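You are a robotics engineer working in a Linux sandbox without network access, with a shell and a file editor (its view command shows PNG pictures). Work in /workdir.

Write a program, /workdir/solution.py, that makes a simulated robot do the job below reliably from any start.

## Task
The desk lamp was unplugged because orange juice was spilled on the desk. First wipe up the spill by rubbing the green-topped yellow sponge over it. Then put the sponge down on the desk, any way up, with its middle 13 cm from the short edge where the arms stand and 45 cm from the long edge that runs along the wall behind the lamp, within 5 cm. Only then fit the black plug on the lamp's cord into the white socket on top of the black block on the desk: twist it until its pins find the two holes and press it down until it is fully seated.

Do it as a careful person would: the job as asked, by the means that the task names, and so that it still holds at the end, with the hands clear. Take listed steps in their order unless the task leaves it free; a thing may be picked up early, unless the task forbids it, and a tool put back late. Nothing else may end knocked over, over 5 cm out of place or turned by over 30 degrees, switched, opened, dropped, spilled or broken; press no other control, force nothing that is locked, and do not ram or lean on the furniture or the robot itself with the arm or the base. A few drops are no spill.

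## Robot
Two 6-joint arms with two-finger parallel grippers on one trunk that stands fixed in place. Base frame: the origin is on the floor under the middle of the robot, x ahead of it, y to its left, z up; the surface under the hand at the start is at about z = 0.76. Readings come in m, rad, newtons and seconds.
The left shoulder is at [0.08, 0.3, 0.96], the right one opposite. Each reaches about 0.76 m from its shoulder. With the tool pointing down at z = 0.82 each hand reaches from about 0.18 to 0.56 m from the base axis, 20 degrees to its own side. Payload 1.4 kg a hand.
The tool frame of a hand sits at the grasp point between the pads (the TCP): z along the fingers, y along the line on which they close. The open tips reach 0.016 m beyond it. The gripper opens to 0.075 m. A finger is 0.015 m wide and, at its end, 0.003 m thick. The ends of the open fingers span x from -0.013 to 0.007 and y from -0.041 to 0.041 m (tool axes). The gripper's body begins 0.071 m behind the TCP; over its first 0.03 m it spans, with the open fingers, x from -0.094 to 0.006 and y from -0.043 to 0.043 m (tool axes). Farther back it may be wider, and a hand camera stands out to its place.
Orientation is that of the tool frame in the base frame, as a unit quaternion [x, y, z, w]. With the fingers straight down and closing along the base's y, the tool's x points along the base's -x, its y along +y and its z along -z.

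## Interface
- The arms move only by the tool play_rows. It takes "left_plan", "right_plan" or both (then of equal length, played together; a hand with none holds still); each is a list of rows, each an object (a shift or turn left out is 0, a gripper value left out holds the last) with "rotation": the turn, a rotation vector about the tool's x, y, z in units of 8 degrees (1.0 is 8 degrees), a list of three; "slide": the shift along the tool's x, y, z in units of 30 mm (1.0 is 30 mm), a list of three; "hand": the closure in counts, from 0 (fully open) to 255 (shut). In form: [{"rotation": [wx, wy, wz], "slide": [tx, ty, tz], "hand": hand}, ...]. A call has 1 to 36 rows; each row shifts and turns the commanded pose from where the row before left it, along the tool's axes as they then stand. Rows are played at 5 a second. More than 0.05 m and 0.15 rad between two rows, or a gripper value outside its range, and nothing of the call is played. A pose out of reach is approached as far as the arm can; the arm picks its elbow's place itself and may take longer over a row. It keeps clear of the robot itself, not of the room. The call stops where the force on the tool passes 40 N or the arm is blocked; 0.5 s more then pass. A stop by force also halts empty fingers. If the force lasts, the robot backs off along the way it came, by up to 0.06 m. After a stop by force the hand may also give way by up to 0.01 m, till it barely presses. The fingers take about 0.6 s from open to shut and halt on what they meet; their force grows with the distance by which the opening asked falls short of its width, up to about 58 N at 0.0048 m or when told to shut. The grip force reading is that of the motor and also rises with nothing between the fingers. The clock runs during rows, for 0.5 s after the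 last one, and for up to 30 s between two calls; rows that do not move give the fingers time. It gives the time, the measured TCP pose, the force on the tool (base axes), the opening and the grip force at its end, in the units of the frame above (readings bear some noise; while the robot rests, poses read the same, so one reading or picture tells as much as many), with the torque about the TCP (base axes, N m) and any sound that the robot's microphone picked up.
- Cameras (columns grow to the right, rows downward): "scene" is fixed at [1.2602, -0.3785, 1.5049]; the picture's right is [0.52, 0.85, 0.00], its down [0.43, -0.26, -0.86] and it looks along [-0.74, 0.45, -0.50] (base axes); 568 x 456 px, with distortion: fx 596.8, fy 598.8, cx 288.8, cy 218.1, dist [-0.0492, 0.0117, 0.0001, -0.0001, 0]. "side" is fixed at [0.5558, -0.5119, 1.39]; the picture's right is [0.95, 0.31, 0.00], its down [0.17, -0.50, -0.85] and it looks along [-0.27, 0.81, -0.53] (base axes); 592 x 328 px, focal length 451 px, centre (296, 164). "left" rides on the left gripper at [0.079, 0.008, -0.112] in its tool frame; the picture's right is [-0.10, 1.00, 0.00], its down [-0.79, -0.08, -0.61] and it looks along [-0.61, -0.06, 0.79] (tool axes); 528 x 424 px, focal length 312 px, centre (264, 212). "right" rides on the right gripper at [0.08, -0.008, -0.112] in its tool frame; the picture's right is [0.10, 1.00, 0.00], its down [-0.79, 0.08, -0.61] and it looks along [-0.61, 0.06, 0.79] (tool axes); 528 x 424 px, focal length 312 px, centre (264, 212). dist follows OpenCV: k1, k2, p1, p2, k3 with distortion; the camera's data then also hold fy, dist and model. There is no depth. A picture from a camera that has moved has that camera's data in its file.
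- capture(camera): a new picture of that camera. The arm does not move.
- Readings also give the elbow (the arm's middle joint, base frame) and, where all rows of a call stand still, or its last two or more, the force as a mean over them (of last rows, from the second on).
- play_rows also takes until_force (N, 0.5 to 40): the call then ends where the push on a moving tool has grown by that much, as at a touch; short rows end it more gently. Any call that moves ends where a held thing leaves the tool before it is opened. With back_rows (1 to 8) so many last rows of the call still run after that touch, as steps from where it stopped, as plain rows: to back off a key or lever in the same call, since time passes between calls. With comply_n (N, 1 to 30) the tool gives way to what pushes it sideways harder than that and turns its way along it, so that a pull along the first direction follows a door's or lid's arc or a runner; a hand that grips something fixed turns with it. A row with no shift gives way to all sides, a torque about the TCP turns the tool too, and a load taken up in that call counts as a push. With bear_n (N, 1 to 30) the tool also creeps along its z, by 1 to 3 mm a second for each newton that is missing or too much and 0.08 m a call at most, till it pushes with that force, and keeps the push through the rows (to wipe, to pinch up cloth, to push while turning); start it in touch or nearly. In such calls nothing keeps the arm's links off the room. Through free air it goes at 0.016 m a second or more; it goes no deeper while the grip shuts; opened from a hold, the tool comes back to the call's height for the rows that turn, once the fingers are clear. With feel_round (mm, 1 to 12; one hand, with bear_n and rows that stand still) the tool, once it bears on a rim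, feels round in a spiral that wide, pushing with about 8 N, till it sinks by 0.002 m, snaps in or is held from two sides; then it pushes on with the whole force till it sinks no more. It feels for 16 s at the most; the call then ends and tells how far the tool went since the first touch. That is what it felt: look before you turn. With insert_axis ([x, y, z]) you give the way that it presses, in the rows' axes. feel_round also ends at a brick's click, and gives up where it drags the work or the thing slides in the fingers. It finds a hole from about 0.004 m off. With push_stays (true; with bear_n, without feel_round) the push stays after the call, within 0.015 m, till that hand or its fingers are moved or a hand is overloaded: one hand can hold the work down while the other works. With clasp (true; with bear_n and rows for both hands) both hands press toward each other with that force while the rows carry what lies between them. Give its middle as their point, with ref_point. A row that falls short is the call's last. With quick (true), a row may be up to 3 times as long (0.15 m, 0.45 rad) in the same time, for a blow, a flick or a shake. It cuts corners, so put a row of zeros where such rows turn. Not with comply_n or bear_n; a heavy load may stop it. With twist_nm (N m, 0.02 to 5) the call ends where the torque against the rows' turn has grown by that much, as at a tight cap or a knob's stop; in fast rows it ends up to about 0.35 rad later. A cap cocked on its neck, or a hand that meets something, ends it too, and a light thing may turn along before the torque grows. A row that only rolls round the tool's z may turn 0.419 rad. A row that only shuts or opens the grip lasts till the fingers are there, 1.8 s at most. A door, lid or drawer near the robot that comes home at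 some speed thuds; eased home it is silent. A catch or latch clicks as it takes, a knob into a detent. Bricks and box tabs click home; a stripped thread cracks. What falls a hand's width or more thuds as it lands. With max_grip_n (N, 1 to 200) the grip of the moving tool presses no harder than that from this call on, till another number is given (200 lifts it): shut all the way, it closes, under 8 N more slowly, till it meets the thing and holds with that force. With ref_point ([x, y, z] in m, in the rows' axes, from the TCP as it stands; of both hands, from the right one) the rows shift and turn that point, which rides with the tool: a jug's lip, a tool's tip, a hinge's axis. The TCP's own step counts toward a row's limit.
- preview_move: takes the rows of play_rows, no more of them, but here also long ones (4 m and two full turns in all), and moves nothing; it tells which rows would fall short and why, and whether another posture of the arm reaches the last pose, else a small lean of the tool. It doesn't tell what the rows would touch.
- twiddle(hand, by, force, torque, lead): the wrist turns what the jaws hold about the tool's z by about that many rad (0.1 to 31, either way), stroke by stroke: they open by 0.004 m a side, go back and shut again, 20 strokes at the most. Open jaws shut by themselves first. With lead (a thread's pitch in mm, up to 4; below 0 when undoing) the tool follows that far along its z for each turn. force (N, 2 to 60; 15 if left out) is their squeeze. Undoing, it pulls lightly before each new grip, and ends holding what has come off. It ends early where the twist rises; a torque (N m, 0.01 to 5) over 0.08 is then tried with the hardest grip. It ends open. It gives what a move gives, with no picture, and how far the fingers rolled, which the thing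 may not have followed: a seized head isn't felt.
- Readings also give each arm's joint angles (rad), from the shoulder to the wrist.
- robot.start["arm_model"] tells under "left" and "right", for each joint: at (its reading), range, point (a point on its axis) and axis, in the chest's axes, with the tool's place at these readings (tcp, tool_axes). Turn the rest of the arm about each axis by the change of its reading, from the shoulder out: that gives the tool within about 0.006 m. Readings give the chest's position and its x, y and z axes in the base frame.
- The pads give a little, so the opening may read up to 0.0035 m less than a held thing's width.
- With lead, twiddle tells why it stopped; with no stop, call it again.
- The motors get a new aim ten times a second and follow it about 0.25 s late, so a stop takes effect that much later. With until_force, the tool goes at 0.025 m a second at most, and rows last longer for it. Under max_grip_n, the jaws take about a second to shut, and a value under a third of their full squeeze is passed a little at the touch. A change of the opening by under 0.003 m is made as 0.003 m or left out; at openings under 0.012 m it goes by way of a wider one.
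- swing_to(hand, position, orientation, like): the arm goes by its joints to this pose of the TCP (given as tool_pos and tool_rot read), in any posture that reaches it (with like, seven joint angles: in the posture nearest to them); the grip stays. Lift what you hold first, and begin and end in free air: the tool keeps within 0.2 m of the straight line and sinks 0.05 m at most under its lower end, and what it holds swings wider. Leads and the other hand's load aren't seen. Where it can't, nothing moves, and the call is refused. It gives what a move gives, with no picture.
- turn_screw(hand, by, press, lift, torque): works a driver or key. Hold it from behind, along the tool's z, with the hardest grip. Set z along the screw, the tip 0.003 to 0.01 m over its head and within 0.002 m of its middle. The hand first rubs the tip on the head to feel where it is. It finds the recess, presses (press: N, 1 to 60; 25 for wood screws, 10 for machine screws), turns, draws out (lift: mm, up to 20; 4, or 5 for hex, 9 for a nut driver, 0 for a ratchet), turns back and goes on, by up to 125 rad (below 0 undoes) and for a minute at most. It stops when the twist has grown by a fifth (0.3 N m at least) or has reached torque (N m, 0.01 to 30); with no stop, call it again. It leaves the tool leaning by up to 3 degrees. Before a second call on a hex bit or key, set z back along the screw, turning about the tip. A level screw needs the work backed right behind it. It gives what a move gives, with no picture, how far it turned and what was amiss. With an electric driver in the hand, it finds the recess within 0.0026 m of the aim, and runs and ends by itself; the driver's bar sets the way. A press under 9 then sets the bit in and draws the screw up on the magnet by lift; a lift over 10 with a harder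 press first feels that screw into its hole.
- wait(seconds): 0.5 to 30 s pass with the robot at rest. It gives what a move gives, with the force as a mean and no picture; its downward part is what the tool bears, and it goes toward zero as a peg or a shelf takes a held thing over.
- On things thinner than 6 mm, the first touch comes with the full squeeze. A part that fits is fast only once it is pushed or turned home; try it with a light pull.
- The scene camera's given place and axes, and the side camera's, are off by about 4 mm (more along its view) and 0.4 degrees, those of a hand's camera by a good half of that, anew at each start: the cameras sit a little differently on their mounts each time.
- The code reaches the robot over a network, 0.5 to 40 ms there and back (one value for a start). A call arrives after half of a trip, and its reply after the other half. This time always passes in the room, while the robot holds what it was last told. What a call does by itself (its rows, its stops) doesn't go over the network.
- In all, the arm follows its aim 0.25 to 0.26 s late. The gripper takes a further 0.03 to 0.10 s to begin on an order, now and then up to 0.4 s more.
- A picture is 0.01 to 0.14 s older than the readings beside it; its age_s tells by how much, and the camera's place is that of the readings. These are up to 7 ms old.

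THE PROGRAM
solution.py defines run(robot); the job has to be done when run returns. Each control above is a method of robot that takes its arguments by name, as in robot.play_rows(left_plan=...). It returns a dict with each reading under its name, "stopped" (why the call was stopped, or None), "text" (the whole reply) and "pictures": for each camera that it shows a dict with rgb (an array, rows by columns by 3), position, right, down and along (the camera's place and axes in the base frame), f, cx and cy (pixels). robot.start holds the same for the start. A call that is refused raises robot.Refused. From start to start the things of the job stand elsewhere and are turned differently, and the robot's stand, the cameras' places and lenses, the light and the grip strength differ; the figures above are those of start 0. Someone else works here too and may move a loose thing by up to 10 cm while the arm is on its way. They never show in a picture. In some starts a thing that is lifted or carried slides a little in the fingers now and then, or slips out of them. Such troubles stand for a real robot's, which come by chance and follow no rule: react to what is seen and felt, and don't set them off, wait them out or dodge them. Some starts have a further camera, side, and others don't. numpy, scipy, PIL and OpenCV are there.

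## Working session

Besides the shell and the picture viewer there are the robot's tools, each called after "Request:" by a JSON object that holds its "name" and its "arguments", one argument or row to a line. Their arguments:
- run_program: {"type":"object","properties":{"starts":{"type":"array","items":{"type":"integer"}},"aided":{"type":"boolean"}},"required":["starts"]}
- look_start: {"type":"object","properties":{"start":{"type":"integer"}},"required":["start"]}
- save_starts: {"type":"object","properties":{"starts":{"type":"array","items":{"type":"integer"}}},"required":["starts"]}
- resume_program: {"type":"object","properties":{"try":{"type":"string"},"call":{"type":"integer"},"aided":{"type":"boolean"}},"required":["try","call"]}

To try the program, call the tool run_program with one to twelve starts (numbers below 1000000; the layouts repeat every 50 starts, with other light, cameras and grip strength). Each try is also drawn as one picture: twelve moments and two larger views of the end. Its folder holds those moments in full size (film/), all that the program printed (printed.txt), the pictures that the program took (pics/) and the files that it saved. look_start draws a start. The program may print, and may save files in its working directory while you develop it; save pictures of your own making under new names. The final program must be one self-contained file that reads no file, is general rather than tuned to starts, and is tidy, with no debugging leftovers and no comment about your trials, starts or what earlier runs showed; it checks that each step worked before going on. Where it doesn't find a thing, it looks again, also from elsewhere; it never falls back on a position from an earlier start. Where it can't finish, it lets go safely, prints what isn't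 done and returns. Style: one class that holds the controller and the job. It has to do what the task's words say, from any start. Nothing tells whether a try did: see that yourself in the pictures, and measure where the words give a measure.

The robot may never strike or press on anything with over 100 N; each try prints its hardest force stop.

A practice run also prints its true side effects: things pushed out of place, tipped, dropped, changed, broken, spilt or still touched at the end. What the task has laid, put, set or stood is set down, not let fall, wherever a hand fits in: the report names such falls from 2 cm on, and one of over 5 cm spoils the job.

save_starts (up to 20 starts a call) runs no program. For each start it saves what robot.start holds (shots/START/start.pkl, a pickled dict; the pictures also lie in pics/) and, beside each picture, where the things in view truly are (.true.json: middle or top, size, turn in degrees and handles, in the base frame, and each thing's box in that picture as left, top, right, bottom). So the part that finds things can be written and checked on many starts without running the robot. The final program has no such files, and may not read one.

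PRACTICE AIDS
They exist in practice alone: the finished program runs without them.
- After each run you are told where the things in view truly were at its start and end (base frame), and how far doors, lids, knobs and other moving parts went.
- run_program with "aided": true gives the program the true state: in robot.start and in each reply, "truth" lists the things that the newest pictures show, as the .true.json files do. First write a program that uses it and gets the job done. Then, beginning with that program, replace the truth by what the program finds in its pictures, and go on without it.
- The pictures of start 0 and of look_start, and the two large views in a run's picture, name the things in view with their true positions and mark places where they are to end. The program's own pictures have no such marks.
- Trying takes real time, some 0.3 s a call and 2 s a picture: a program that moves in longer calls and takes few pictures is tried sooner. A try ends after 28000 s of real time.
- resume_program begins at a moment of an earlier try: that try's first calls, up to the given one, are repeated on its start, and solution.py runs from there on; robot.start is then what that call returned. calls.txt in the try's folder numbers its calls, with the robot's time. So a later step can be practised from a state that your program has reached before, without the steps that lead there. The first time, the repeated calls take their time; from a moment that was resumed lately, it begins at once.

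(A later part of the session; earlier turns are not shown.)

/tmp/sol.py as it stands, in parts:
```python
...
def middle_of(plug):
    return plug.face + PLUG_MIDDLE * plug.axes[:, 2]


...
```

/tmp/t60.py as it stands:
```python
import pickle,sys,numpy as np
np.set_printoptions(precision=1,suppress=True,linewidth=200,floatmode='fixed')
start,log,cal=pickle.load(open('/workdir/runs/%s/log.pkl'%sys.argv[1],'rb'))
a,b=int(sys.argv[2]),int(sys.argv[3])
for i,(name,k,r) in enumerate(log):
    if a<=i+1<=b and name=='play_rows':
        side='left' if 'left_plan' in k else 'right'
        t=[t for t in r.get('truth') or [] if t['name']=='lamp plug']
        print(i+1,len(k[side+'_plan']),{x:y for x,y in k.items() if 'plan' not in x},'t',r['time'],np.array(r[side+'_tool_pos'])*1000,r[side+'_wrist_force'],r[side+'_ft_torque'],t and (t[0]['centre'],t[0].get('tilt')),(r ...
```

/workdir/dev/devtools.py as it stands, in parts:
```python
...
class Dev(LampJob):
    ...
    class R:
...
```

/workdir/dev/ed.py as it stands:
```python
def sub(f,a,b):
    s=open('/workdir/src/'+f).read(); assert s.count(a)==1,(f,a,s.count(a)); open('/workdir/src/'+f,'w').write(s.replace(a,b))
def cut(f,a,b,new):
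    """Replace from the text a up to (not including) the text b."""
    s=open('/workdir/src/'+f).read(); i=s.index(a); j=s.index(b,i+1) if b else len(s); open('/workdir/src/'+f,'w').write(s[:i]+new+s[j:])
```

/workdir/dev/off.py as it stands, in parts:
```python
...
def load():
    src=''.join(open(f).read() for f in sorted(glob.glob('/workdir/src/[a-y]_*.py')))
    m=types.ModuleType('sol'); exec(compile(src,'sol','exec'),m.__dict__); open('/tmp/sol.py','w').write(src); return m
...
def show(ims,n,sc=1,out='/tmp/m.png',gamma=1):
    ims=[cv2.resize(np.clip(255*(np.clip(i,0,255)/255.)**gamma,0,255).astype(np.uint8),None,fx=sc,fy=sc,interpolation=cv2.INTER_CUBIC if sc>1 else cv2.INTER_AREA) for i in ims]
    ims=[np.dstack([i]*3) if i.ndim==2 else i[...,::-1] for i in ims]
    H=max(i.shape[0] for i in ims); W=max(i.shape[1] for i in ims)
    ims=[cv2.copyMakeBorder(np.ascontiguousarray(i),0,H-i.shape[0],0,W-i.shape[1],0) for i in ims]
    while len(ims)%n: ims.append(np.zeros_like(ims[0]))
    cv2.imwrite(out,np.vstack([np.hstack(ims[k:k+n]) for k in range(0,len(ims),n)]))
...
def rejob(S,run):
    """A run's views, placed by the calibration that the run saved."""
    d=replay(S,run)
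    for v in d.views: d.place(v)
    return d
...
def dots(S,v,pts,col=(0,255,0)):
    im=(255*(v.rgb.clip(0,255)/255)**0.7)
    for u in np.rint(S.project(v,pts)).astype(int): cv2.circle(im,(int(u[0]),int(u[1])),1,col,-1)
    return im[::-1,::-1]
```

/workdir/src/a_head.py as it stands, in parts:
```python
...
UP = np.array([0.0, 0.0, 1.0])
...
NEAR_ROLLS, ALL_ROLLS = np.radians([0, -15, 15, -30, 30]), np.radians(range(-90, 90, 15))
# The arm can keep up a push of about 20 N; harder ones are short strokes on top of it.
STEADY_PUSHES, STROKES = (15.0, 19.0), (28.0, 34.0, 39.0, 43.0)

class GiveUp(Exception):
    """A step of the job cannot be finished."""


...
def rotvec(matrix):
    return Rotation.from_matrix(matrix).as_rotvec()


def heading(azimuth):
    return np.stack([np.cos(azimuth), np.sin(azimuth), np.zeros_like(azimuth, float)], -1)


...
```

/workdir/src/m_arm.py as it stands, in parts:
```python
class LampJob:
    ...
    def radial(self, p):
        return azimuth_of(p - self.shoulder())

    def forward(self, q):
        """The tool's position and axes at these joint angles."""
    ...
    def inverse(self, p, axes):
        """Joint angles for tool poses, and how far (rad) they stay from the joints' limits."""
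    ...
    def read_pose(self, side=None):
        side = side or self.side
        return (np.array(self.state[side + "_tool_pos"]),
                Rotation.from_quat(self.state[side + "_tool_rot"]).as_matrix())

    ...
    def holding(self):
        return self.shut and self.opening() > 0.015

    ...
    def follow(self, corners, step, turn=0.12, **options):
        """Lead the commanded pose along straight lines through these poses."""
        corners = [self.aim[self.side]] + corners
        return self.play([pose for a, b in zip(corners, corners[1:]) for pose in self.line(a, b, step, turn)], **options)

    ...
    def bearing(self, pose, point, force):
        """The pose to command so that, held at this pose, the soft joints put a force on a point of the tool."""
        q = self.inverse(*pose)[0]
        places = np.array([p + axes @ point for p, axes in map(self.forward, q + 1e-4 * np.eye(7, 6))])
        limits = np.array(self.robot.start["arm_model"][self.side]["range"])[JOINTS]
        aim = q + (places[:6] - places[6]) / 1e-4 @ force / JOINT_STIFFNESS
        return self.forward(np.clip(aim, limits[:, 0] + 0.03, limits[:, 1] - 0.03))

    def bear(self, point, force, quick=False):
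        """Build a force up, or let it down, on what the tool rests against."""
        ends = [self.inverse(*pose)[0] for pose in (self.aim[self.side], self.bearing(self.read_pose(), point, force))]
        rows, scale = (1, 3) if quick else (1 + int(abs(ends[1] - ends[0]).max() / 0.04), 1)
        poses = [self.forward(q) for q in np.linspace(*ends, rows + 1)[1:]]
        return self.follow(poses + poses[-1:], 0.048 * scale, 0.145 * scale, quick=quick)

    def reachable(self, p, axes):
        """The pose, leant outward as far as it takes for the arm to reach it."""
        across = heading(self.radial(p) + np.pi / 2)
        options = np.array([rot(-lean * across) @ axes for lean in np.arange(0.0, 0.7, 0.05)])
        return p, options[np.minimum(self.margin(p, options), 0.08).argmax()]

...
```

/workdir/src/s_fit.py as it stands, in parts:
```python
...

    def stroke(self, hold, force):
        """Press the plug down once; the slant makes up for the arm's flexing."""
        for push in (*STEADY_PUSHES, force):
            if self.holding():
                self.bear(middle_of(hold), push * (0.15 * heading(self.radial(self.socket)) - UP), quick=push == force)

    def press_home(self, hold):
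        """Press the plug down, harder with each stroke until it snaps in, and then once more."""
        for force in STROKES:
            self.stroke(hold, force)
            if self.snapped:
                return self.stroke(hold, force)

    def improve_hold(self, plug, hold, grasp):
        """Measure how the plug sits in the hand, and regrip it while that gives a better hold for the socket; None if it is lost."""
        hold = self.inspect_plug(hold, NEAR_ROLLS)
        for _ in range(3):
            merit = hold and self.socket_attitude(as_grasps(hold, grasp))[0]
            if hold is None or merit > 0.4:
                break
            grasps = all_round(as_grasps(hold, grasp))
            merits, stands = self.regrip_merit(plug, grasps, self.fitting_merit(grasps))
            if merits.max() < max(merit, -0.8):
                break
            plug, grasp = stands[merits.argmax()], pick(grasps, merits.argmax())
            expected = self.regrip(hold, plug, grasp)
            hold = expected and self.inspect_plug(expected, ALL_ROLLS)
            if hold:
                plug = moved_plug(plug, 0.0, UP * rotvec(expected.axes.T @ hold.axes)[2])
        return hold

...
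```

```bash
cd /workdir && for r in 040 041 042 043 044; do python3 dev/rep.py $r | sed -E 's/^([0-9]+) :.* s\([^)]*\) (p15|p1[0-9]|p2[0-9])/\1: \2/' | cut -c1-260; done; grep -h -o "passed its limit at [0-9]* N" runs/04[0-5]_*/calls.txt | sort | uniq -c; head -c 600 runs/045_start7/calls.txt
```

```text
7 : P(t1 m0.80) J21.4 S W put J0.0 P(t2 m0.83) shift0.26 take(55 1.00) laid P(t89 m0.68) shift-1.22 take(68 -0.72) !reach !reach !reach !reach !reach MISSED !reach P(t88 m0.75) shift-1.12 take(68 -0.51) MISSED P(t89 m0.74) shift-2.40 take(68 -0.86) !reach !rea
8 : P(t3 m0.87) J30.0 S W put J0.0 P(t2 m0.88) shift-0.89 take(65 0.23) a-10.07 laid RGF P(t41 m0.56) shift-1.06 take(80 0.45) a-4.87 a-4.87 shift-7.10 laid P(t82 m0.66) shift-39.90 | calls 261
11: p15 p20 snap p26 gap0.3 | calls 272
18: p15 p20 !blocked p26 !blocked p31 !blocked p35 !blocked p38 gap2.2 take(40 1.00) p15 p20 snap p26 gap0.3 | calls 195
22: p15 p20 snap p26 gap0.5 | calls 176
31: p15 p20 snap p26 gap0.6 | calls 419
32 : P(t54 m0.72) J41.5 S W put J0.0 P(t52 m0.71) shift0.88 take(78 1.00) laid P(t87 m0.78) take(78 1.00) a0.93 a0.93 s(0,0,14) s(-2,-3,-16) gap2.2 take(40 1.00) p15 p20 snap p26 !reach gap0.2 | calls 217
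40 : P(t74 m0.69) J43.8 S W put J0.0 P(t73 m0.74) shift0.64 take(100 1.00) laid P(t89 m0.82) take(ring70 0.93) a0.92 a0.92 s(0,0,12) s(-0,-2,-15) gap5.2 take(75 0.99) p15 p20 !blocked p26 snap p31 gap0.4 | calls 214
43 : P(t88 m0.84) J46.2 S W put J0.0 P(t88 m0.83) shift0.27 take(ring110 0.64) laid P(t91 m0.85) shift0.41 take(65 0.45) MISSED P(t102 m0.74) take(63 0.49) MISSED P(t94 m0.79) take(55 0.76) MISSED P(t105 m0.77) shift-1.09 take(65 0.08) !reach !reach MISSED P(t
47 : P(t89 m0.85) J44.4 S W put J0.0 P(t89 m0.81) shift0.81 take(100 1.00) laid P(t89 m0.86) take(ring65 0.92) a0.90 a0.90 s(0,-1,13) s(1,-6,-0) s(1,-5,-1) s(1,-7,-0) s(-1,-1,1) s(0,-5,-1) s(-1,-4,1) s(3,-2,-1 slip) s(-4,-4,1) s(2,-6,-2 slip) s(3,-8,-1) s(0,-1
3: p15 p20 !blocked p26 !blocked p31 !blocked p35 !blocked p38 gap0.6 | calls 157
6: p15 snap p20 gap1.1 | calls 184
9: p15 p20 snap p26 gap0.4 | calls 163
10: p15 p20 snap p26 gap0.3 | calls 144
13: p15 p20 snap p26 gap0.5 | calls 157
14: p15 p20 p26 snap p31 gap0.1 | calls 161
15: p15 p20 !blocked p26 !blocked p31 !blocked p35 !blocked p38 gap0.2 | calls 153
17: p15 p20 p26 snap p31 gap0.7 | calls 159
19: p15 p20 snap p26 gap0.5 | calls 146
20: p15 p20 !blocked p26 !blocked p31 !blocked p35 !force p38 gap4.2 take(75 0.97) !force p15 !blocked p20 snap p26 gap0.6 | calls 215
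21 :  | calls 19
23: p15 p20 snap p26 gap0.4 | calls 160
3 : !blocked | calls 4
3 : snap | calls 7
24: p15 p19 snap p28 gap0.3 | calls 169
25: p15 p19 snap p28 gap0.5 | calls 154
26: p15 p19 snap p28 gap0.4 | calls 159
27: p15 p19 snap p28 gap0.5 | calls 158
28: p15 p19 snap p28 gap0.2 | calls 160
33: p15 p19 snap p28 gap0.4 | calls 150
34: p15 p19 snap p28 gap0.5 | calls 146
35: p15 p19 p28 p15 p19 !blocked p34 p15 p19 snap p39 !reach gap0.7 | calls 150
36: p15 p19 snap p28 gap0.5 | calls 155
38: p15 p19 snap p28 gap0.4 | calls 155
41: p15 p19 p28 p15 p19 !blocked p34 p15 p19 snap p39 gap1.1 | calls 147
42: p15 p19 snap p28 !reach gap0.3 | calls 240
1 3.0 s play_rows
2 6.1 s play_rows
3 6.8 s play_rows
4 6.8 s capture
5 8.7 s play_rows
6 9.4 s play_rows
7 9.4 s capture
8 11.3 s play_rows
9 12.0 s play_rows
10 12.0 s capture
11 14.2 s play_rows
12 14.9 s play_rows
13 14.9 s capture
14 16.6 s play_rows
15 17.3 s play_rows
16 17.3 s capture
17 20.4 s play_rows
18 21.1 s play_rows
19 21.1 s capture
20 23.0 s play_rows
21 23.7 s play_rows
22 23.7 s capture
23 25.9 s play_rows
24 26.6 s play_rows
25 26.7 s capture
26 26.7 s capture
27 26.7 s capture
28 30.8 s play_rows
29 31.5 s play_rows
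30 31.6 s capture
31 34.5 s play_rows
32 35.2 s play_row
```

```bash
cd /workdir && cat dev/e19.py; ls runs/04[0-5]*/log.pkl | wc -l; du -sh runs; df -h /workdir | tail -1
```

```text
def run(robot):
    d=resumed(robot,RUN,CALL)
    hold=Record(**[n for n in d.notes if 'hold' in n][-1]['hold']); pt=middle_of(hold); d.shut=True
    def st(tag):
        d.show(tag+' t%.1f'%d.state['time'])
    st('begin')
    out=heading(d.radial(d.socket)); side=np.cross(UP,out)
    way=-UP+BIAS*out
    for f in (28,34,40,44,44):
        d.bear(pt,15*way); st('15')
        d.bear(pt,19*way); st('19')
        if 'snap' in d.state['text']: break
        d.bear(pt,f*way,1+(f>34),quick=True); st('%d'%f)
        if 'snap' in d.state['text']: break
    d.bear(pt,-2*UP); st('end')
34
3.1G	runs
/dev/vda        252G  4.7G   77G   6% /
```

```bash
cd /workdir && cat > /tmp/t71.py <<'E'
import pickle,sys,glob,numpy as np,cv2,re
from scipy.spatial.transform import Rotation as R
rot=lambda v: cv2.Rodrigues(np.asarray(v,float))[0]
out=[]
for f in sorted(glob.glob('/workdir/runs/04[45]*/log.pkl')):
    start,log,cal=pickle.load(open(f,'rb'))
    rp=lambda r,s:(np.array(r[s+'_tool_pos']),R.from_quat(r[s+'_tool_rot']).as_matrix())
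    aim={s:rp(start,s) for s in('left','right')}; prev=start
    for i,(name,k,r) in enumerate(log):
        if name!='play_rows': continue
        s='left' if 'left_plan' in k else 'right'
        p,A=aim[s]; leads=[]
        p0,A0=rp(prev,s)
        for row in k[s+'_plan']:
            p,A=p+A@np.array(row['slide'])*0.03,A@rot(np.array(row['rotation'])*np.radians(8))
            leads.append((np.linalg.norm(p-p0),np.linalg.norm(R.from_matrix(A@A0.T).as_rotvec())))
        aim[s]=(p,A); p1,A1=rp(r,s)
        end=(np.linalg.norm(p-p1),np.linalg.norm(R.from_matrix(A@A1.T).as_rotvec()))
        if end[1]>0.4 and not k.get('quick'): out.append((end[1],end[0],f.split('/')[-2],i+1,(r['stopped'] or '')[:60],len(leads)))
        if k.get('quick'): print(f.split('/')[-2],i+1,' '.join('%.2f/%.2f'%l for l in leads),(r['stopped'] or '')[:17],(r['stopped'] or '')[32:50],'snap' in r['text'],'dt %.1f'%(r['time']-prev['time']))
        if r['stopped'] or 'out of reach' in r['text']: aim[s]=rp(r,s)
        prev=r
for o in sorted(out)[-22:]: print('%.3f %.3f'%o[:2],*o[2:])
E
python3 /tmp/t71.py
```

```text
044_start24 155 0.15/0.50 0.15/0.50   True dt 1.0
044_start25 140 0.16/0.50 0.16/0.50   True dt 1.0
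044_start26 145 0.19/0.53 0.19/0.53   True dt 0.9
044_start27 144 0.20/0.58 0.20/0.58 stopped in row 2  e force on the too True dt 0.9
044_start28 146 0.26/0.72 0.26/0.72 stopped in row 2  e arm was blocked; True dt 1.4
044_start33 136 0.20/0.59 0.20/0.59   True dt 1.0
044_start34 132 0.18/0.60 0.18/0.60   True dt 1.0
044_start35 130 0.21/0.67 0.21/0.67   False dt 0.9
044_start35 133 0.25/0.80 0.25/0.80 stopped in row 2  e arm was blocked; False dt 1.4
044_start35 136 0.21/0.67 0.28/0.91 0.28/0.91 stopped in row 3  e arm was blocked; True dt 1.4
044_start36 141 0.15/0.49 0.15/0.49   True dt 1.0
044_start38 141 0.15/0.48 0.15/0.48   True dt 0.9
044_start41 127 0.23/0.70 0.23/0.70   False dt 0.9
044_start41 130 0.27/0.86 0.27/0.86 stopped in row 2  e arm was blocked; False dt 1.4
044_start41 133 0.23/0.73 0.31/1.00 0.31/1.00 stopped in row 3  e arm was blocked; True dt 1.3
044_start42 226 0.17/0.59 0.17/0.59   True dt 0.9
045_start31 237 0.27/0.75 0.27/0.75 stopped in row 2  e arm was blocked; False dt 1.4
045_start31 240 0.33/0.93 0.33/0.93 stopped in row 2  e arm was blocked; False dt 1.3
045_start31 243 0.27/0.77 0.34/0.99 0.34/0.99 stopped in row 3  e arm was blocked; False dt 1.3
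045_start43 463 0.31/0.88 0.31/0.88 stopped in row 2  e arm was blocked; False dt 1.4
045_start43 466 0.13/0.39 0.26/0.78 0.39/1.17 0.39/1.17 stopped in row 2  e force on the too False dt 0.8
045_start43 469 0.33/0.98 0.43/1.32 0.43/1.32 stopped in row 3  e arm was blocked; False dt 1.2
045_start43 472 0.12/0.38 0.25/0.77 0.37/1.15 0.49/1.54 0.49/1.54 stopped in row 2  e force on the too False dt 0.8
045_start43 505 0.26/0.71 0.26/0.71 stopped in row 2  e arm was blocked; True dt 1.5
045_start43 508 0.26/0.72 0.26/0.72 stopped in row 2  e arm was blocked; False dt 1.4
045_start7 127 0.34/0.90 0.34/0.90 stopped in row 2  he arm was blocked True dt 1.5
045_start7 130 0.12/0.33 0.25/0.67 0.37/1.00 0.37/1.00 stopped in row 2  he force on the to False dt 0.8
045_start8 459 0.12/0.32 0.23/0.63 0.35/0.95 0.35/0.95 stopped in row 4  e arm was blocked; False dt 1.8
045_start8 462 0.13/0.38 0.27/0.76 0.40/1.14 0.40/1.14 stopped in row 4  e force on the too False dt 1.4
045_start8 465 0.24/0.63 0.31/0.86 0.31/0.86 stopped in row 3  e arm was blocked; False dt 1.6
045_start8 468 0.25/0.69 0.35/0.97 0.35/0.97 stopped in row 3  e arm was blocked; False dt 1.5
0.476 0.157 044_start41 129  2
0.477 0.154 044_start41 126  3
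0.481 0.178 045_start43 504  3
0.481 0.179 045_start8 457  7
0.484 0.179 045_start43 507  3
0.487 0.177 044_start28 145  3
0.489 0.175 045_start43 467  10
0.511 0.186 045_start31 236  3
0.514 0.188 045_start31 239  4
0.523 0.196 045_start7 128  9
0.553 0.197 045_start31 242  3
0.590 0.196 045_start43 470 stopped in row 1 (left hand): the force on the tool passed i 10
0.595 0.211 045_start43 462  3
0.600 0.233 045_start7 126  4
0.617 0.094 045_start11 281  6
0.636 0.225 045_start43 468  4
0.668 0.247 045_start8 461 stopped in row 4 (left hand): the arm was blocked; the comma 4
0.698 0.238 045_start43 471 stopped in row 12 (left hand): the arm was blocked; the comm 12
0.700 0.233 045_start43 465 stopped in row 4 (left hand): the arm was blocked; the comma 4
0.705 0.247 045_start8 458 stopped in row 3 (left hand): the arm was blocked; the comma 3
0.739 0.255 045_start7 129 stopped in row 3 (right hand): the arm was blocked; the comm 3
1.673 0.043 045_start31 150 stopped in row 2 (left hand): the held thing left the tool;  16
```

```bash
cd /workdir && cp -r src /tmp/src_bak6 && python3 - <<'E'
import sys; sys.path.insert(0,'dev')
from ed import *
cut('m_arm.py','    def bear(self','    def reachable','''    def bear(self, point, force, quick=False):
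        """Build a force up, or let it down, on what the tool rests against; going by the joints keeps its direction."""
        ends = [self.inverse(*pose)[0] for pose in (self.aim[self.side], self.bearing(self.read_pose(), point, force))]
        step, scale = (0.2, 3) if quick else (0.04, 1)
        poses = [self.forward(q) for q in np.linspace(*ends, 2 + int(abs(ends[1] - ends[0]).max() / step))[1:]]
        return self.follow(poses + poses[-1:], 0.048 * scale, 0.145 * scale, quick=quick)

''')
cut('s_fit.py','    def stroke(','    def improve_hold','''    def press_home(self, hold):
        """Press the plug down, harder each time, until it snaps in; the slant makes up for the arm's flexing.

        The arm counts as blocked if it trails its command far for long, so the hardest pushes last only a moment.
        """
        point, way = middle_of(hold), 0.15 * heading(self.radial(self.socket)) - UP
        for force in PUSHES:
            pose = self.read_pose()
            steady = min(LASTING_LEAD / np.linalg.norm(rotvec(self.bearing(pose, point, way)[1] @ pose[1].T)), force, 24.0)
            built_up = all(self.holding() and self.bear(point, share * steady * way) for share in (0.8, 1.0))
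            if self.snapped or not self.holding():
                break
            if built_up:
                self.bear(point, force * way, quick=True)

''')
cut('a_head.py','# The arm can keep up','\n\nclass GiveUp','''PUSHES, LASTING_LEAD = (28.0, 34.0, 39.0, 43.0), 0.52
''')
E
grep -h -o "passed its limit at [0-9]* N" runs/04[0-5]_*/printed.txt | sort | uniq -c
python3 - <<'E'
import pickle,glob,re
for f in sorted(glob.glob('/workdir/runs/04[0-5]*/log.pkl')):
    start,log,cal=pickle.load(open(f,'rb'))
    for i,(n,k,r) in enumerate(log):
        if n=='play_rows' and r['stopped'] and 'limit at' in r['stopped']: print(f.split('/')[-2],i+1,re.search(r'limit at (\d+)',r['stopped'])[1],k.get('quick'))
E
python3 dev/rep.py 045 11 22 | grep -A6 -E "^==|take True" | head -48
```

```text
041_start20 163 42 True
041_start20 199 40 False
044_start27 144 40 True
045_start43 466 51 True
045_start43 470 60 False
045_start43 472 50 True
045_start7 130 146 True
045_start7 131 40 False
045_start8 462 41 True
== 11
 19 sponge [507.1 173.5 775.5] 136 ([0.515, 0.172, 0.776])
 36 plug [737.6 132.6 779.2] tilt 1 pins 115 match 0.89 sure 0.56 n3 ([0.744, 0.128, 0.789], 117.0, 0)
 45 juice 42.8 cm2 [540.9 74.1 760.0]
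 54 took sponge p [506.9 177.9 786.0] az -43 lean 30 F [-1.7, 1.2, 0.5] w 0.0404 ([0.519, 0.173, 0.777])
 62 wiped True p [541.2 49.4 781.1] az -22 lean 28 F [-3.2, 5.3, 6.2] w 0.0376 ([0.556, 0.052, 0.776])
 66 put goal [519.4 -96.9 775.5] p [516.1 -92.3 787.8] az -40 lean 30 F [5.1, -4.6, 3.2] w 0.0376 ([0.526, -0.094, 0.776])
--
 91 take True 60 merit 1.00
114 MISSED p [695.9 160.0 877.3] az -37 lean 57 F [0.4, -0.8, -2.9] w 0.042 ([0.78, 0.144, 0.778], 55.0, 90)
134 plug [782.5 142.7 778.7] tilt 90 pins 55 match 0.81 sure 0.16 n5 ([0.78, 0.144, 0.778], 55.0, 90)
134 shift -3.33 [700.2 191.3 779.0] tilt 0
134 take True 63 merit -0.62
138 ! ['left hand out of reach, approached as far as the arm can: ro']
139 ! ['left hand out of reach, approached as far as the arm can: ro']
141 ! ['left hand out of reach, approached as far as the arm can: ro']
143 ! ['left hand out of reach, approached as far as the arm can: ro']
145 ! ['left hand out of reach, approached as far as the arm can: ro']
150 MISSED p [706.5 144.6 872.8] az -225 lean 69 F [1.3, 0.3, -2.9] w 0.042 ([0.78, 0.144, 0.778], 55.0, 90)
--
170 take True 60 merit -0.56
174 ! ['left hand out of reach, approached as far as the arm can: ro']
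175 ! ['left hand out of reach, approached as far as the arm can: ro']
177 ! ['left hand out of reach, approached as far as the arm can: ro']
179 ! ['left hand out of reach, approached as far as the arm can: ro']
181 ! ['left hand out of reach, approached as far as the arm can: ro']
186 MISSED p [700.4 141.1 872.2] az -224 lean 70 F [6.0, -2.2, -2.8] w 0.042 ([0.78, 0.144, 0.778], 55.0, 90)
--
206 take True 63 merit -0.52
210 ! ['left hand out of reach, approached as far as the arm can: ro']
211 ! ['left hand out of reach, approached as far as the arm can: ro']
213 ! ['left hand out of reach, approached as far as the arm can: ro']
215 ! ['left hand out of reach, approached as far as the arm can: ro']
217 ! ['left hand out of reach, approached as far as the arm can: ro']
222 MISSED p [702.2 140.8 871.5] az -225 lean 70 F [4.6, -0.5, -4.3] w 0.042 ([0.78, 0.144, 0.778], 55.0, 90)
--
242 take True 63 merit -0.56
246 ! ['left hand out of reach, approached as far as the arm can: ro']
248 ! ['left hand out of reach, approached as far as the arm can: ro']
250 ! ['left hand out of reach, approached as far as the arm can: ro']
252 ! ['left hand out of reach, approached as far as the arm can: ro']
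257 MISSED p [704.4 137.6 880.7] az -221 lean 71 F [6.9, -2.3, -4.4] w 0.042 ([0.78, 0.144, 0.778], 55.0, 90)
277 plug [784.2 143.4 778.6] tilt 91 pins 54 match 0.73 sure 0.20 n5 ([0.78, 0.144, 0.778], 55.0, 90)
--
277 take True 60 merit -0.63
281 ! ['left hand out of reach, approached as far as the arm can: ro']
283 ! ['left hand out of reach, approached as far as the arm can: ro']
285 ! ['left hand out of reach, approached as far as the arm can: ro']
```

```bash
cd /workdir && python3 /tmp/t60.py 045_start11 91 114 | cut -c1-190; python3 dev/rep.py 045 22 | tail -5;  python3 /tmp/t60.py 045_start22 95 124 | cut -c1-190; cat dev/off.py
```

```text
93 1 {} t 109.3 [594.4 153.3 892.7] [4.4, -1.5, -0.9] [0.0, 0.03, -0.07] ([0.744, 0.128, 0.789], 0) 
94 5 {} t 110.8 [709.3 151.1 907.7] [-0.7, 0.2, 0.8] [-0.02, -0.01, 0.11] ([0.744, 0.128, 0.789], 0) 
95 3 {} t 111.9 [709.2 151.3 843.6] [1.9, -1.7, 1.6] [-0.01, 0.09, 0.06] ([0.744, 0.128, 0.789], 0) 
97 4 {} t 113.3 [719.9 145.7 831.0] [-7.6, 1.3, 0.6] [0.02, -0.07, -0.01] ([0.746, 0.128, 0.79], 5) 
98 5 {} t 114.8 [725.2 145.2 839.8] [-6.7, 1.6, 2.4] [0.03, -0.07, -0.04] ([0.748, 0.128, 0.79], 8) 
99 5 {} t 116.4 [723.8 145.5 835.6] [-6.6, 2.0, 1.6] [0.01, -0.11, -0.01] ([0.748, 0.128, 0.79], 7) 
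101 5 {} t 118.0 [740.5 137.5 822.6] [-7.1, 1.7, 1.3] [0.03, -0.12, -0.04] ([0.755, 0.128, 0.79], 21) 
102 5 {} t 119.5 [742.4 133.4 830.4] [-12.6, 1.8, 2.6] [0.03, -0.05, -0.02] ([0.755, 0.126, 0.789], 23) 
103 5 {} t 121.0 [738.4 133.9 818.9] [-8.3, 1.0, 1.9] [0.0, -0.11, -0.04] ([0.757, 0.124, 0.797], 28) 
104 5 {} t 122.5 [739.0 134.3 820.8] [-8.6, 1.5, 1.2] [0.0, -0.04, -0.03] ([0.761, 0.124, 0.8], 28) 
106 5 {} t 124.2 [742.9 134.5 834.3] [-7.4, 1.6, 2.7] [0.0, -0.06, -0.03] ([0.776, 0.128, 0.789], 29) 
107 5 {} t 125.9 [740.4 134.8 821.2] [-16.2, 3.4, 1.9] [0.01, -0.12, 0.04] ([0.783, 0.126, 0.784], 58) 
108 5 {} t 127.4 [741.9 134.6 825.9] [-7.8, 1.3, 1.9] [0.02, -0.09, -0.01] ([0.768, 0.126, 0.778], 90) 
110 2 {'max_grip_n': 200} t 128.8 [739.9 134.8 820.0] [-9.5, 1.6, 1.8] [0.02, -0.03, -0.01] ([0.768, 0.126, 0.778], 90) 
111 2 {'quick': False} t 129.8 [733.6 135.3 806.9] [3.2, 0.4, 1.4] [-0.02, 0.05, 0.0] ([0.768, 0.126, 0.778], 90) 
112 3 {} t 131.1 [732.6 135.7 805.7] [-0.4, -0.1, 1.7] [-0.03, 0.02, -0.02] ([0.781, 0.144, 0.778], 90) 
113 4 {} t 132.5 [701.2 155.7 808.0] [12.8, -2.4, -3.5] [0.01, 0.12, 0.04] ([0.78, 0.144, 0.778], 90) 
114 3 {} t 133.6 [702.2 156.0 886.3] [0.4, -0.8, -2.9] [-0.02, -0.08, 0.06] ([0.78, 0.144, 0.778], 90) 
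110 take True 63 merit 0.72
129 MISSED p [676.9 133.4 887.6] az -57 lean 61 F [3.4, -0.6, -2.6] w 0.0419 ([0.73, 0.062, 0.778], 16.0, 104)
144 plug [723.3 62.8 779.2] tilt 100 pins 31 match 0.64 sure 0.44 n4 ([0.73, 0.062, 0.778], 16.0, 104)
144 shift -4.35 [734.2 72.3 778.0] tilt 90

95 12 {} t 113.0 [530.5  24.3 924.7] [-6.9, 7.3, -2.8] [-0.07, 0.0, -0.09] ([0.704, 0.106, 0.789], 1) 
96 1 {} t 113.8 [530.3  23.8 924.0] [-8.1, 8.5, -2.0] [-0.07, 0.01, -0.09] ([0.704, 0.106, 0.789], 1) 
98 6 {} t 116.0 [570.2 138.8 893.4] [1.3, -1.4, -1.0] [0.02, 0.04, 0.11] ([0.704, 0.106, 0.789], 1) 
99 1 {} t 116.7 [570.4 139.2 893.6] [3.2, -1.4, -1.4] [0.0, 0.01, 0.01] ([0.704, 0.106, 0.789], 1) 
101 1 {} t 118.0 [567.8 140.2 892.1] [-0.8, 0.6, -0.7] [-0.01, -0.03, 0.01] ([0.704, 0.106, 0.789], 1) 
102 6 {} t 119.7 [594.0 233.7 902.7] [-10.6, -1.1, -1.3] [0.03, -0.03, 0.08] ([0.704, 0.106, 0.789], 1) 
103 1 {} t 120.4 [596.4 233.9 898.3] [-0.2, 0.7, 1.8] [0.04, 0.06, 0.06] ([0.704, 0.106, 0.789], 1) 
104 1 {} t 121.1 [596.4 233.9 898.4] [-0.7, 0.2, 0.8] [0.0, 0.06, 0.05] ([0.704, 0.106, 0.789], 1) 
106 1 {} t 122.7 [595.7 233.8 897.7] [1.1, -0.2, -0.3] [0.02, -0.03, 0.05] ([0.704, 0.106, 0.789], 1) 
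107 11 {} t 125.4 [553.4  42.7 905.2] [-5.0, 5.5, -1.0] [-0.08, 0.02, -0.07] ([0.704, 0.106, 0.789], 1) 
108 1 {} t 126.2 [555.6  41.7 898.2] [-5.4, 5.1, 2.0] [-0.03, 0.09, -0.07] ([0.704, 0.106, 0.789], 1) 
109 1 {} t 126.9 [555.3  41.4 897.6] [-2.4, 1.7, 0.6] [0.0, 0.07, -0.01] ([0.704, 0.106, 0.789], 1) 
112 1 {} t 129.8 [554.4  42.2 897.7] [6.7, -5.5, -0.3] [-0.01, 0.08, -0.01] ([0.704, 0.106, 0.789], 1) 
113 11 {} t 132.5 [685.6 135.5 904.5] [-12.6, 0.6, -0.7] [-0.01, -0.02, 0.07] ([0.704, 0.106, 0.789], 1) 
114 3 {} t 133.6 [687.9 135.5 838.9] [-3.8, -0.1, 2.8] [0.04, 0.14, 0.07] ([0.704, 0.106, 0.789], 1) 
115 1 {} t 134.3 [685.8 136.5 827.3] [-4.1, -0.1, 2.5] [0.02, 0.08, 0.08] ([0.704, 0.106, 0.789], 1) 
117 5 {} t 135.9 [695.1 123.0 829.2] [-9.0, 1.5, 1.6] [-0.04, -0.06, -0.05] ([0.705, 0.104, 0.79], 4) 
118 5 {} t 137.4 [696.5 121.9 823.8] [-8.3, 1.4, 1.7] [-0.01, -0.08, -0.04] ([0.706, 0.105, 0.79], 4) 
119 5 {} t 138.9 [695.0 121.1 822.3] [-7.8, 2.1, 1.0] [0.01, -0.06, -0.02] ([0.706, 0.106, 0.79], 4) 
121 4 {} t 140.3 [703.6 105.1 812.8] [-8.8, 2.4, 1.0] [0.01, -0.1, -0.02] ([0.71, 0.1, 0.79], 17) 
123 5 {} t 141.9 [705.6 104.9 809.8] [-10.1, 1.9, 1.3] [-0.02, -0.12, -0.02] ([0.716, 0.084, 0.786], 50) 
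"""Offline helpers: build the class from src and wrap a fake robot."""
import pickle, glob, json, types, numpy as np, cv2, sys
def load():
    src=''.join(open(f).read() for f in sorted(glob.glob('/workdir/src/[a-y]_*.py')))
    m=types.ModuleType('sol'); exec(compile(src,'sol','exec'),m.__dict__); open('/tmp/sol.py','w').write(src); return m
class Fake:
    class Refused(Exception): pass
    def __init__(s,start): s.start=pickle.load(open(f'/workdir/shots/{start}/start.pkl','rb')) if isinstance(start,int) else start
def truth(s):
    T={}
    for c in ('scene','side','left','right'):
        try: t=json.load(open(f'/workdir/shots/{s}/pics/000_{c}.true.json'))['things']
        except OSError: continue
        for x in t: T.setdefault(x['name'],x)
    return T
def replay(S,run,side=None,upto=None):
    """A job object with the hand views of a run (no calibration yet)."""
    start,log,*cal=pickle.load(open(f'/workdir/runs/{run}/log.pkl','rb'))
    f=Fake(start); d=S.LampJob(f); d.log=log; vars(d).update(cal[0] if cal else {})
    for i,(name,k,r) in enumerate(log[:upto]):
        if name=='capture' and k['camera'] in ('left','right'):
            d.side=k['camera']; f.capture=lambda camera,r=r:r; v=d.look(); v.truth={t['name']:t for t in r.get('truth',[])}; v.call=i+1
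        elif name=='note': d.notes=getattr(d,'notes',[])+[(len(d.views),k)]
        elif name!='capture': d.state=r
    return d
def show(ims,n,sc=1,out='/tmp/m.png',gamma=1):
    ims=[cv2.resize(np.clip(255*(np.clip(i,0,255)/255.)**gamma,0,255).astype(np.uint8),None,fx=sc,fy=sc,interpolation=cv2.INTER_CUBIC if sc>1 else cv2.INTER_AREA) for i in ims]
    ims=[np.dstack([i]*3) if i.ndim==2 else i[...,::-1] for i in ims]
    H=max(i.shape[0] for i in ims); W=max(i.shape[1] for i in ims)
    ims=[cv2.copyMakeBorder(np.ascontiguousarray(i),0,H-i.shape[0],0,W-i.shape[1],0) for i in ims]
    while len(ims)%n: ims.append(np.zeros_like(ims[0]))
    cv2.imwrite(out,np.vstack([np.hstack(ims[k:k+n]) for k in range(0,len(ims),n)]))
RUNS=['021_start%d'%s for s in (0,1,2,4,7,8,9,10,12,13,18,20)]+['022_start%d'%s for s in (29,30,31,32,36,40,43,45)]
def job(S,run,marks=range(2,7)):
    """Replayed and calibrated job (calibration cached)."""
    import os
    d=replay(S,run)
    d.n=int(run.split('start')[1]); d.T={}
    for v in d.views:
        for k,t in v.truth.items(): d.T.setdefault(k,t)
    f=f'/tmp/cal_{run}.pkl'
    if not os.path.exists(f):
        sock=np.array(d.T['desk socket']['centre']); sock[2]=S.SOCKET_Z; d.socket=sock; d.desk_azimuth=np.radians(d.T['desk socket']['yaw'])
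        for i in marks:
            if d.mark_socket(d.views[i],d.socket,0.06): d.calibrate()
        pickle.dump((d.joint_error,d.camera_error,d.socket,d.desk_azimuth),open(f,'wb'))
    d.joint_error,d.camera_error,d.socket,d.desk_azimuth=pickle.load(open(f,'rb'))
    for v in d.views: d.place(v)
    return d
def true_plug(S,t,off=0):
    """Truth as (face, axes); the sign of a lying plug's tilt follows from the pins' direction table."""
    yaw,tilt=np.radians(t['yaw']),np.radians(t['tilt']); return np.array(t['centre'])+off,yaw,tilt
def draw_plug(S,v,face,axes,n=150,half=0.05,pins=True):
    c=face+0.01*axes[:,2]; x=S.project(v,c); r=half*v.focal[0]/np.linalg.norm(c-v.p)
    im=255*(S.sample(v.rgb,x-np.stack(np.meshgrid(np.linspace(-r,r,n),np.linspace(-r,r,n)),-1)).clip(0,255)/255)**0.7
    P=S.plug_contour(v,face,axes)[0]
    Q=np.array([face+axes@[k*S.PIN_OFFSET,0,-z] for k in (-1,1) for z in (0.008,0.013,0.019)])
    for pts,col in ((P,(0,255,0)),(Q,(0,160,255))):
        for u in np.rint(((x-S.project(v,pts))/r+1)/2*(n-1)).astype(int):
            if 0<=u.min() and u.max()<n-1: im[u[1]:u[1]+1+(pts is Q),u[0]:u[0]+1+(pts is Q)]=col
    return im
def rejob(S,run):
    """A run's views, placed by the calibration that the run saved."""
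    d=replay(S,run)
    for v in d.views: d.place(v)
    return d
def fit_views(S,d,views,guess):
    fits=[S.fit_plug(views,st,[0.01]*3+[0.3]*3+[0.0004],play=0.0012) for st in S.search_plug(views,np.array(guess),0.015,S.DESK_Z)]
    plug=max(fits,key=lambda f:f.match); S.roll_plug(views,plug,lambda pins:-abs(pins[:,2])); plug.cord=S.trace_cord(views,plug,d.desk_axes()[0]); return plug
def dots(S,v,pts,col=(0,255,0)):
    im=(255*(v.rgb.clip(0,255)/255)**0.7)
    for u in np.rint(S.project(v,pts)).astype(int): cv2.circle(im,(int(u[0]),int(u[1])),1,col,-1)
    return im[::-1,::-1]
```

```bash
cd /workdir && cat > /tmp/t72.py <<'E'
import sys; sys.path.insert(0,'/workdir/dev')
from off import *
np.set_printoptions(precision=1,suppress=True,linewidth=200)
S=load(); d=rejob(S,sys.argv[1]); a,b=int(sys.argv[2]),int(sys.argv[3])
notes=[(i,k) for i,(n,k,r) in enumerate(d.log) if n=='note' and 'plug' in k and i<=a+3]
pl=S.Record(**notes[-1][1]['plug']); g=notes[-1][1]['grasp']
print('cord',(pl.cord-pl.face)[::2]*1000); print({k:v for k,v in g.items() if k!='axes'})
ims=[dots(S,v,pl.cord) for v in d.views if a<=v.call<=b]
show(ims,3,0.8)
E
python3 /tmp/t72.py 045_start11 88 109
```

```text
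cord [[-0.3 -0.3 43.1]
 [ 0.3  1.9 56.9]
 [ 6.7  4.7 68.3]
 [17.9 12.6 68.2]
 [29.9 18.9 64.5]
 [41.9 24.3 60. ]
 [54.  29.7 55.5]
 [65.9 36.  51.7]]
{'p': array([-0., -0.,  0.]), 'lean': np.float64(1.0471975511965976), 'neck': np.True_, 'deep': np.True_, 'width': np.float64(0.024), 'opening': np.float64(0.042)}
```

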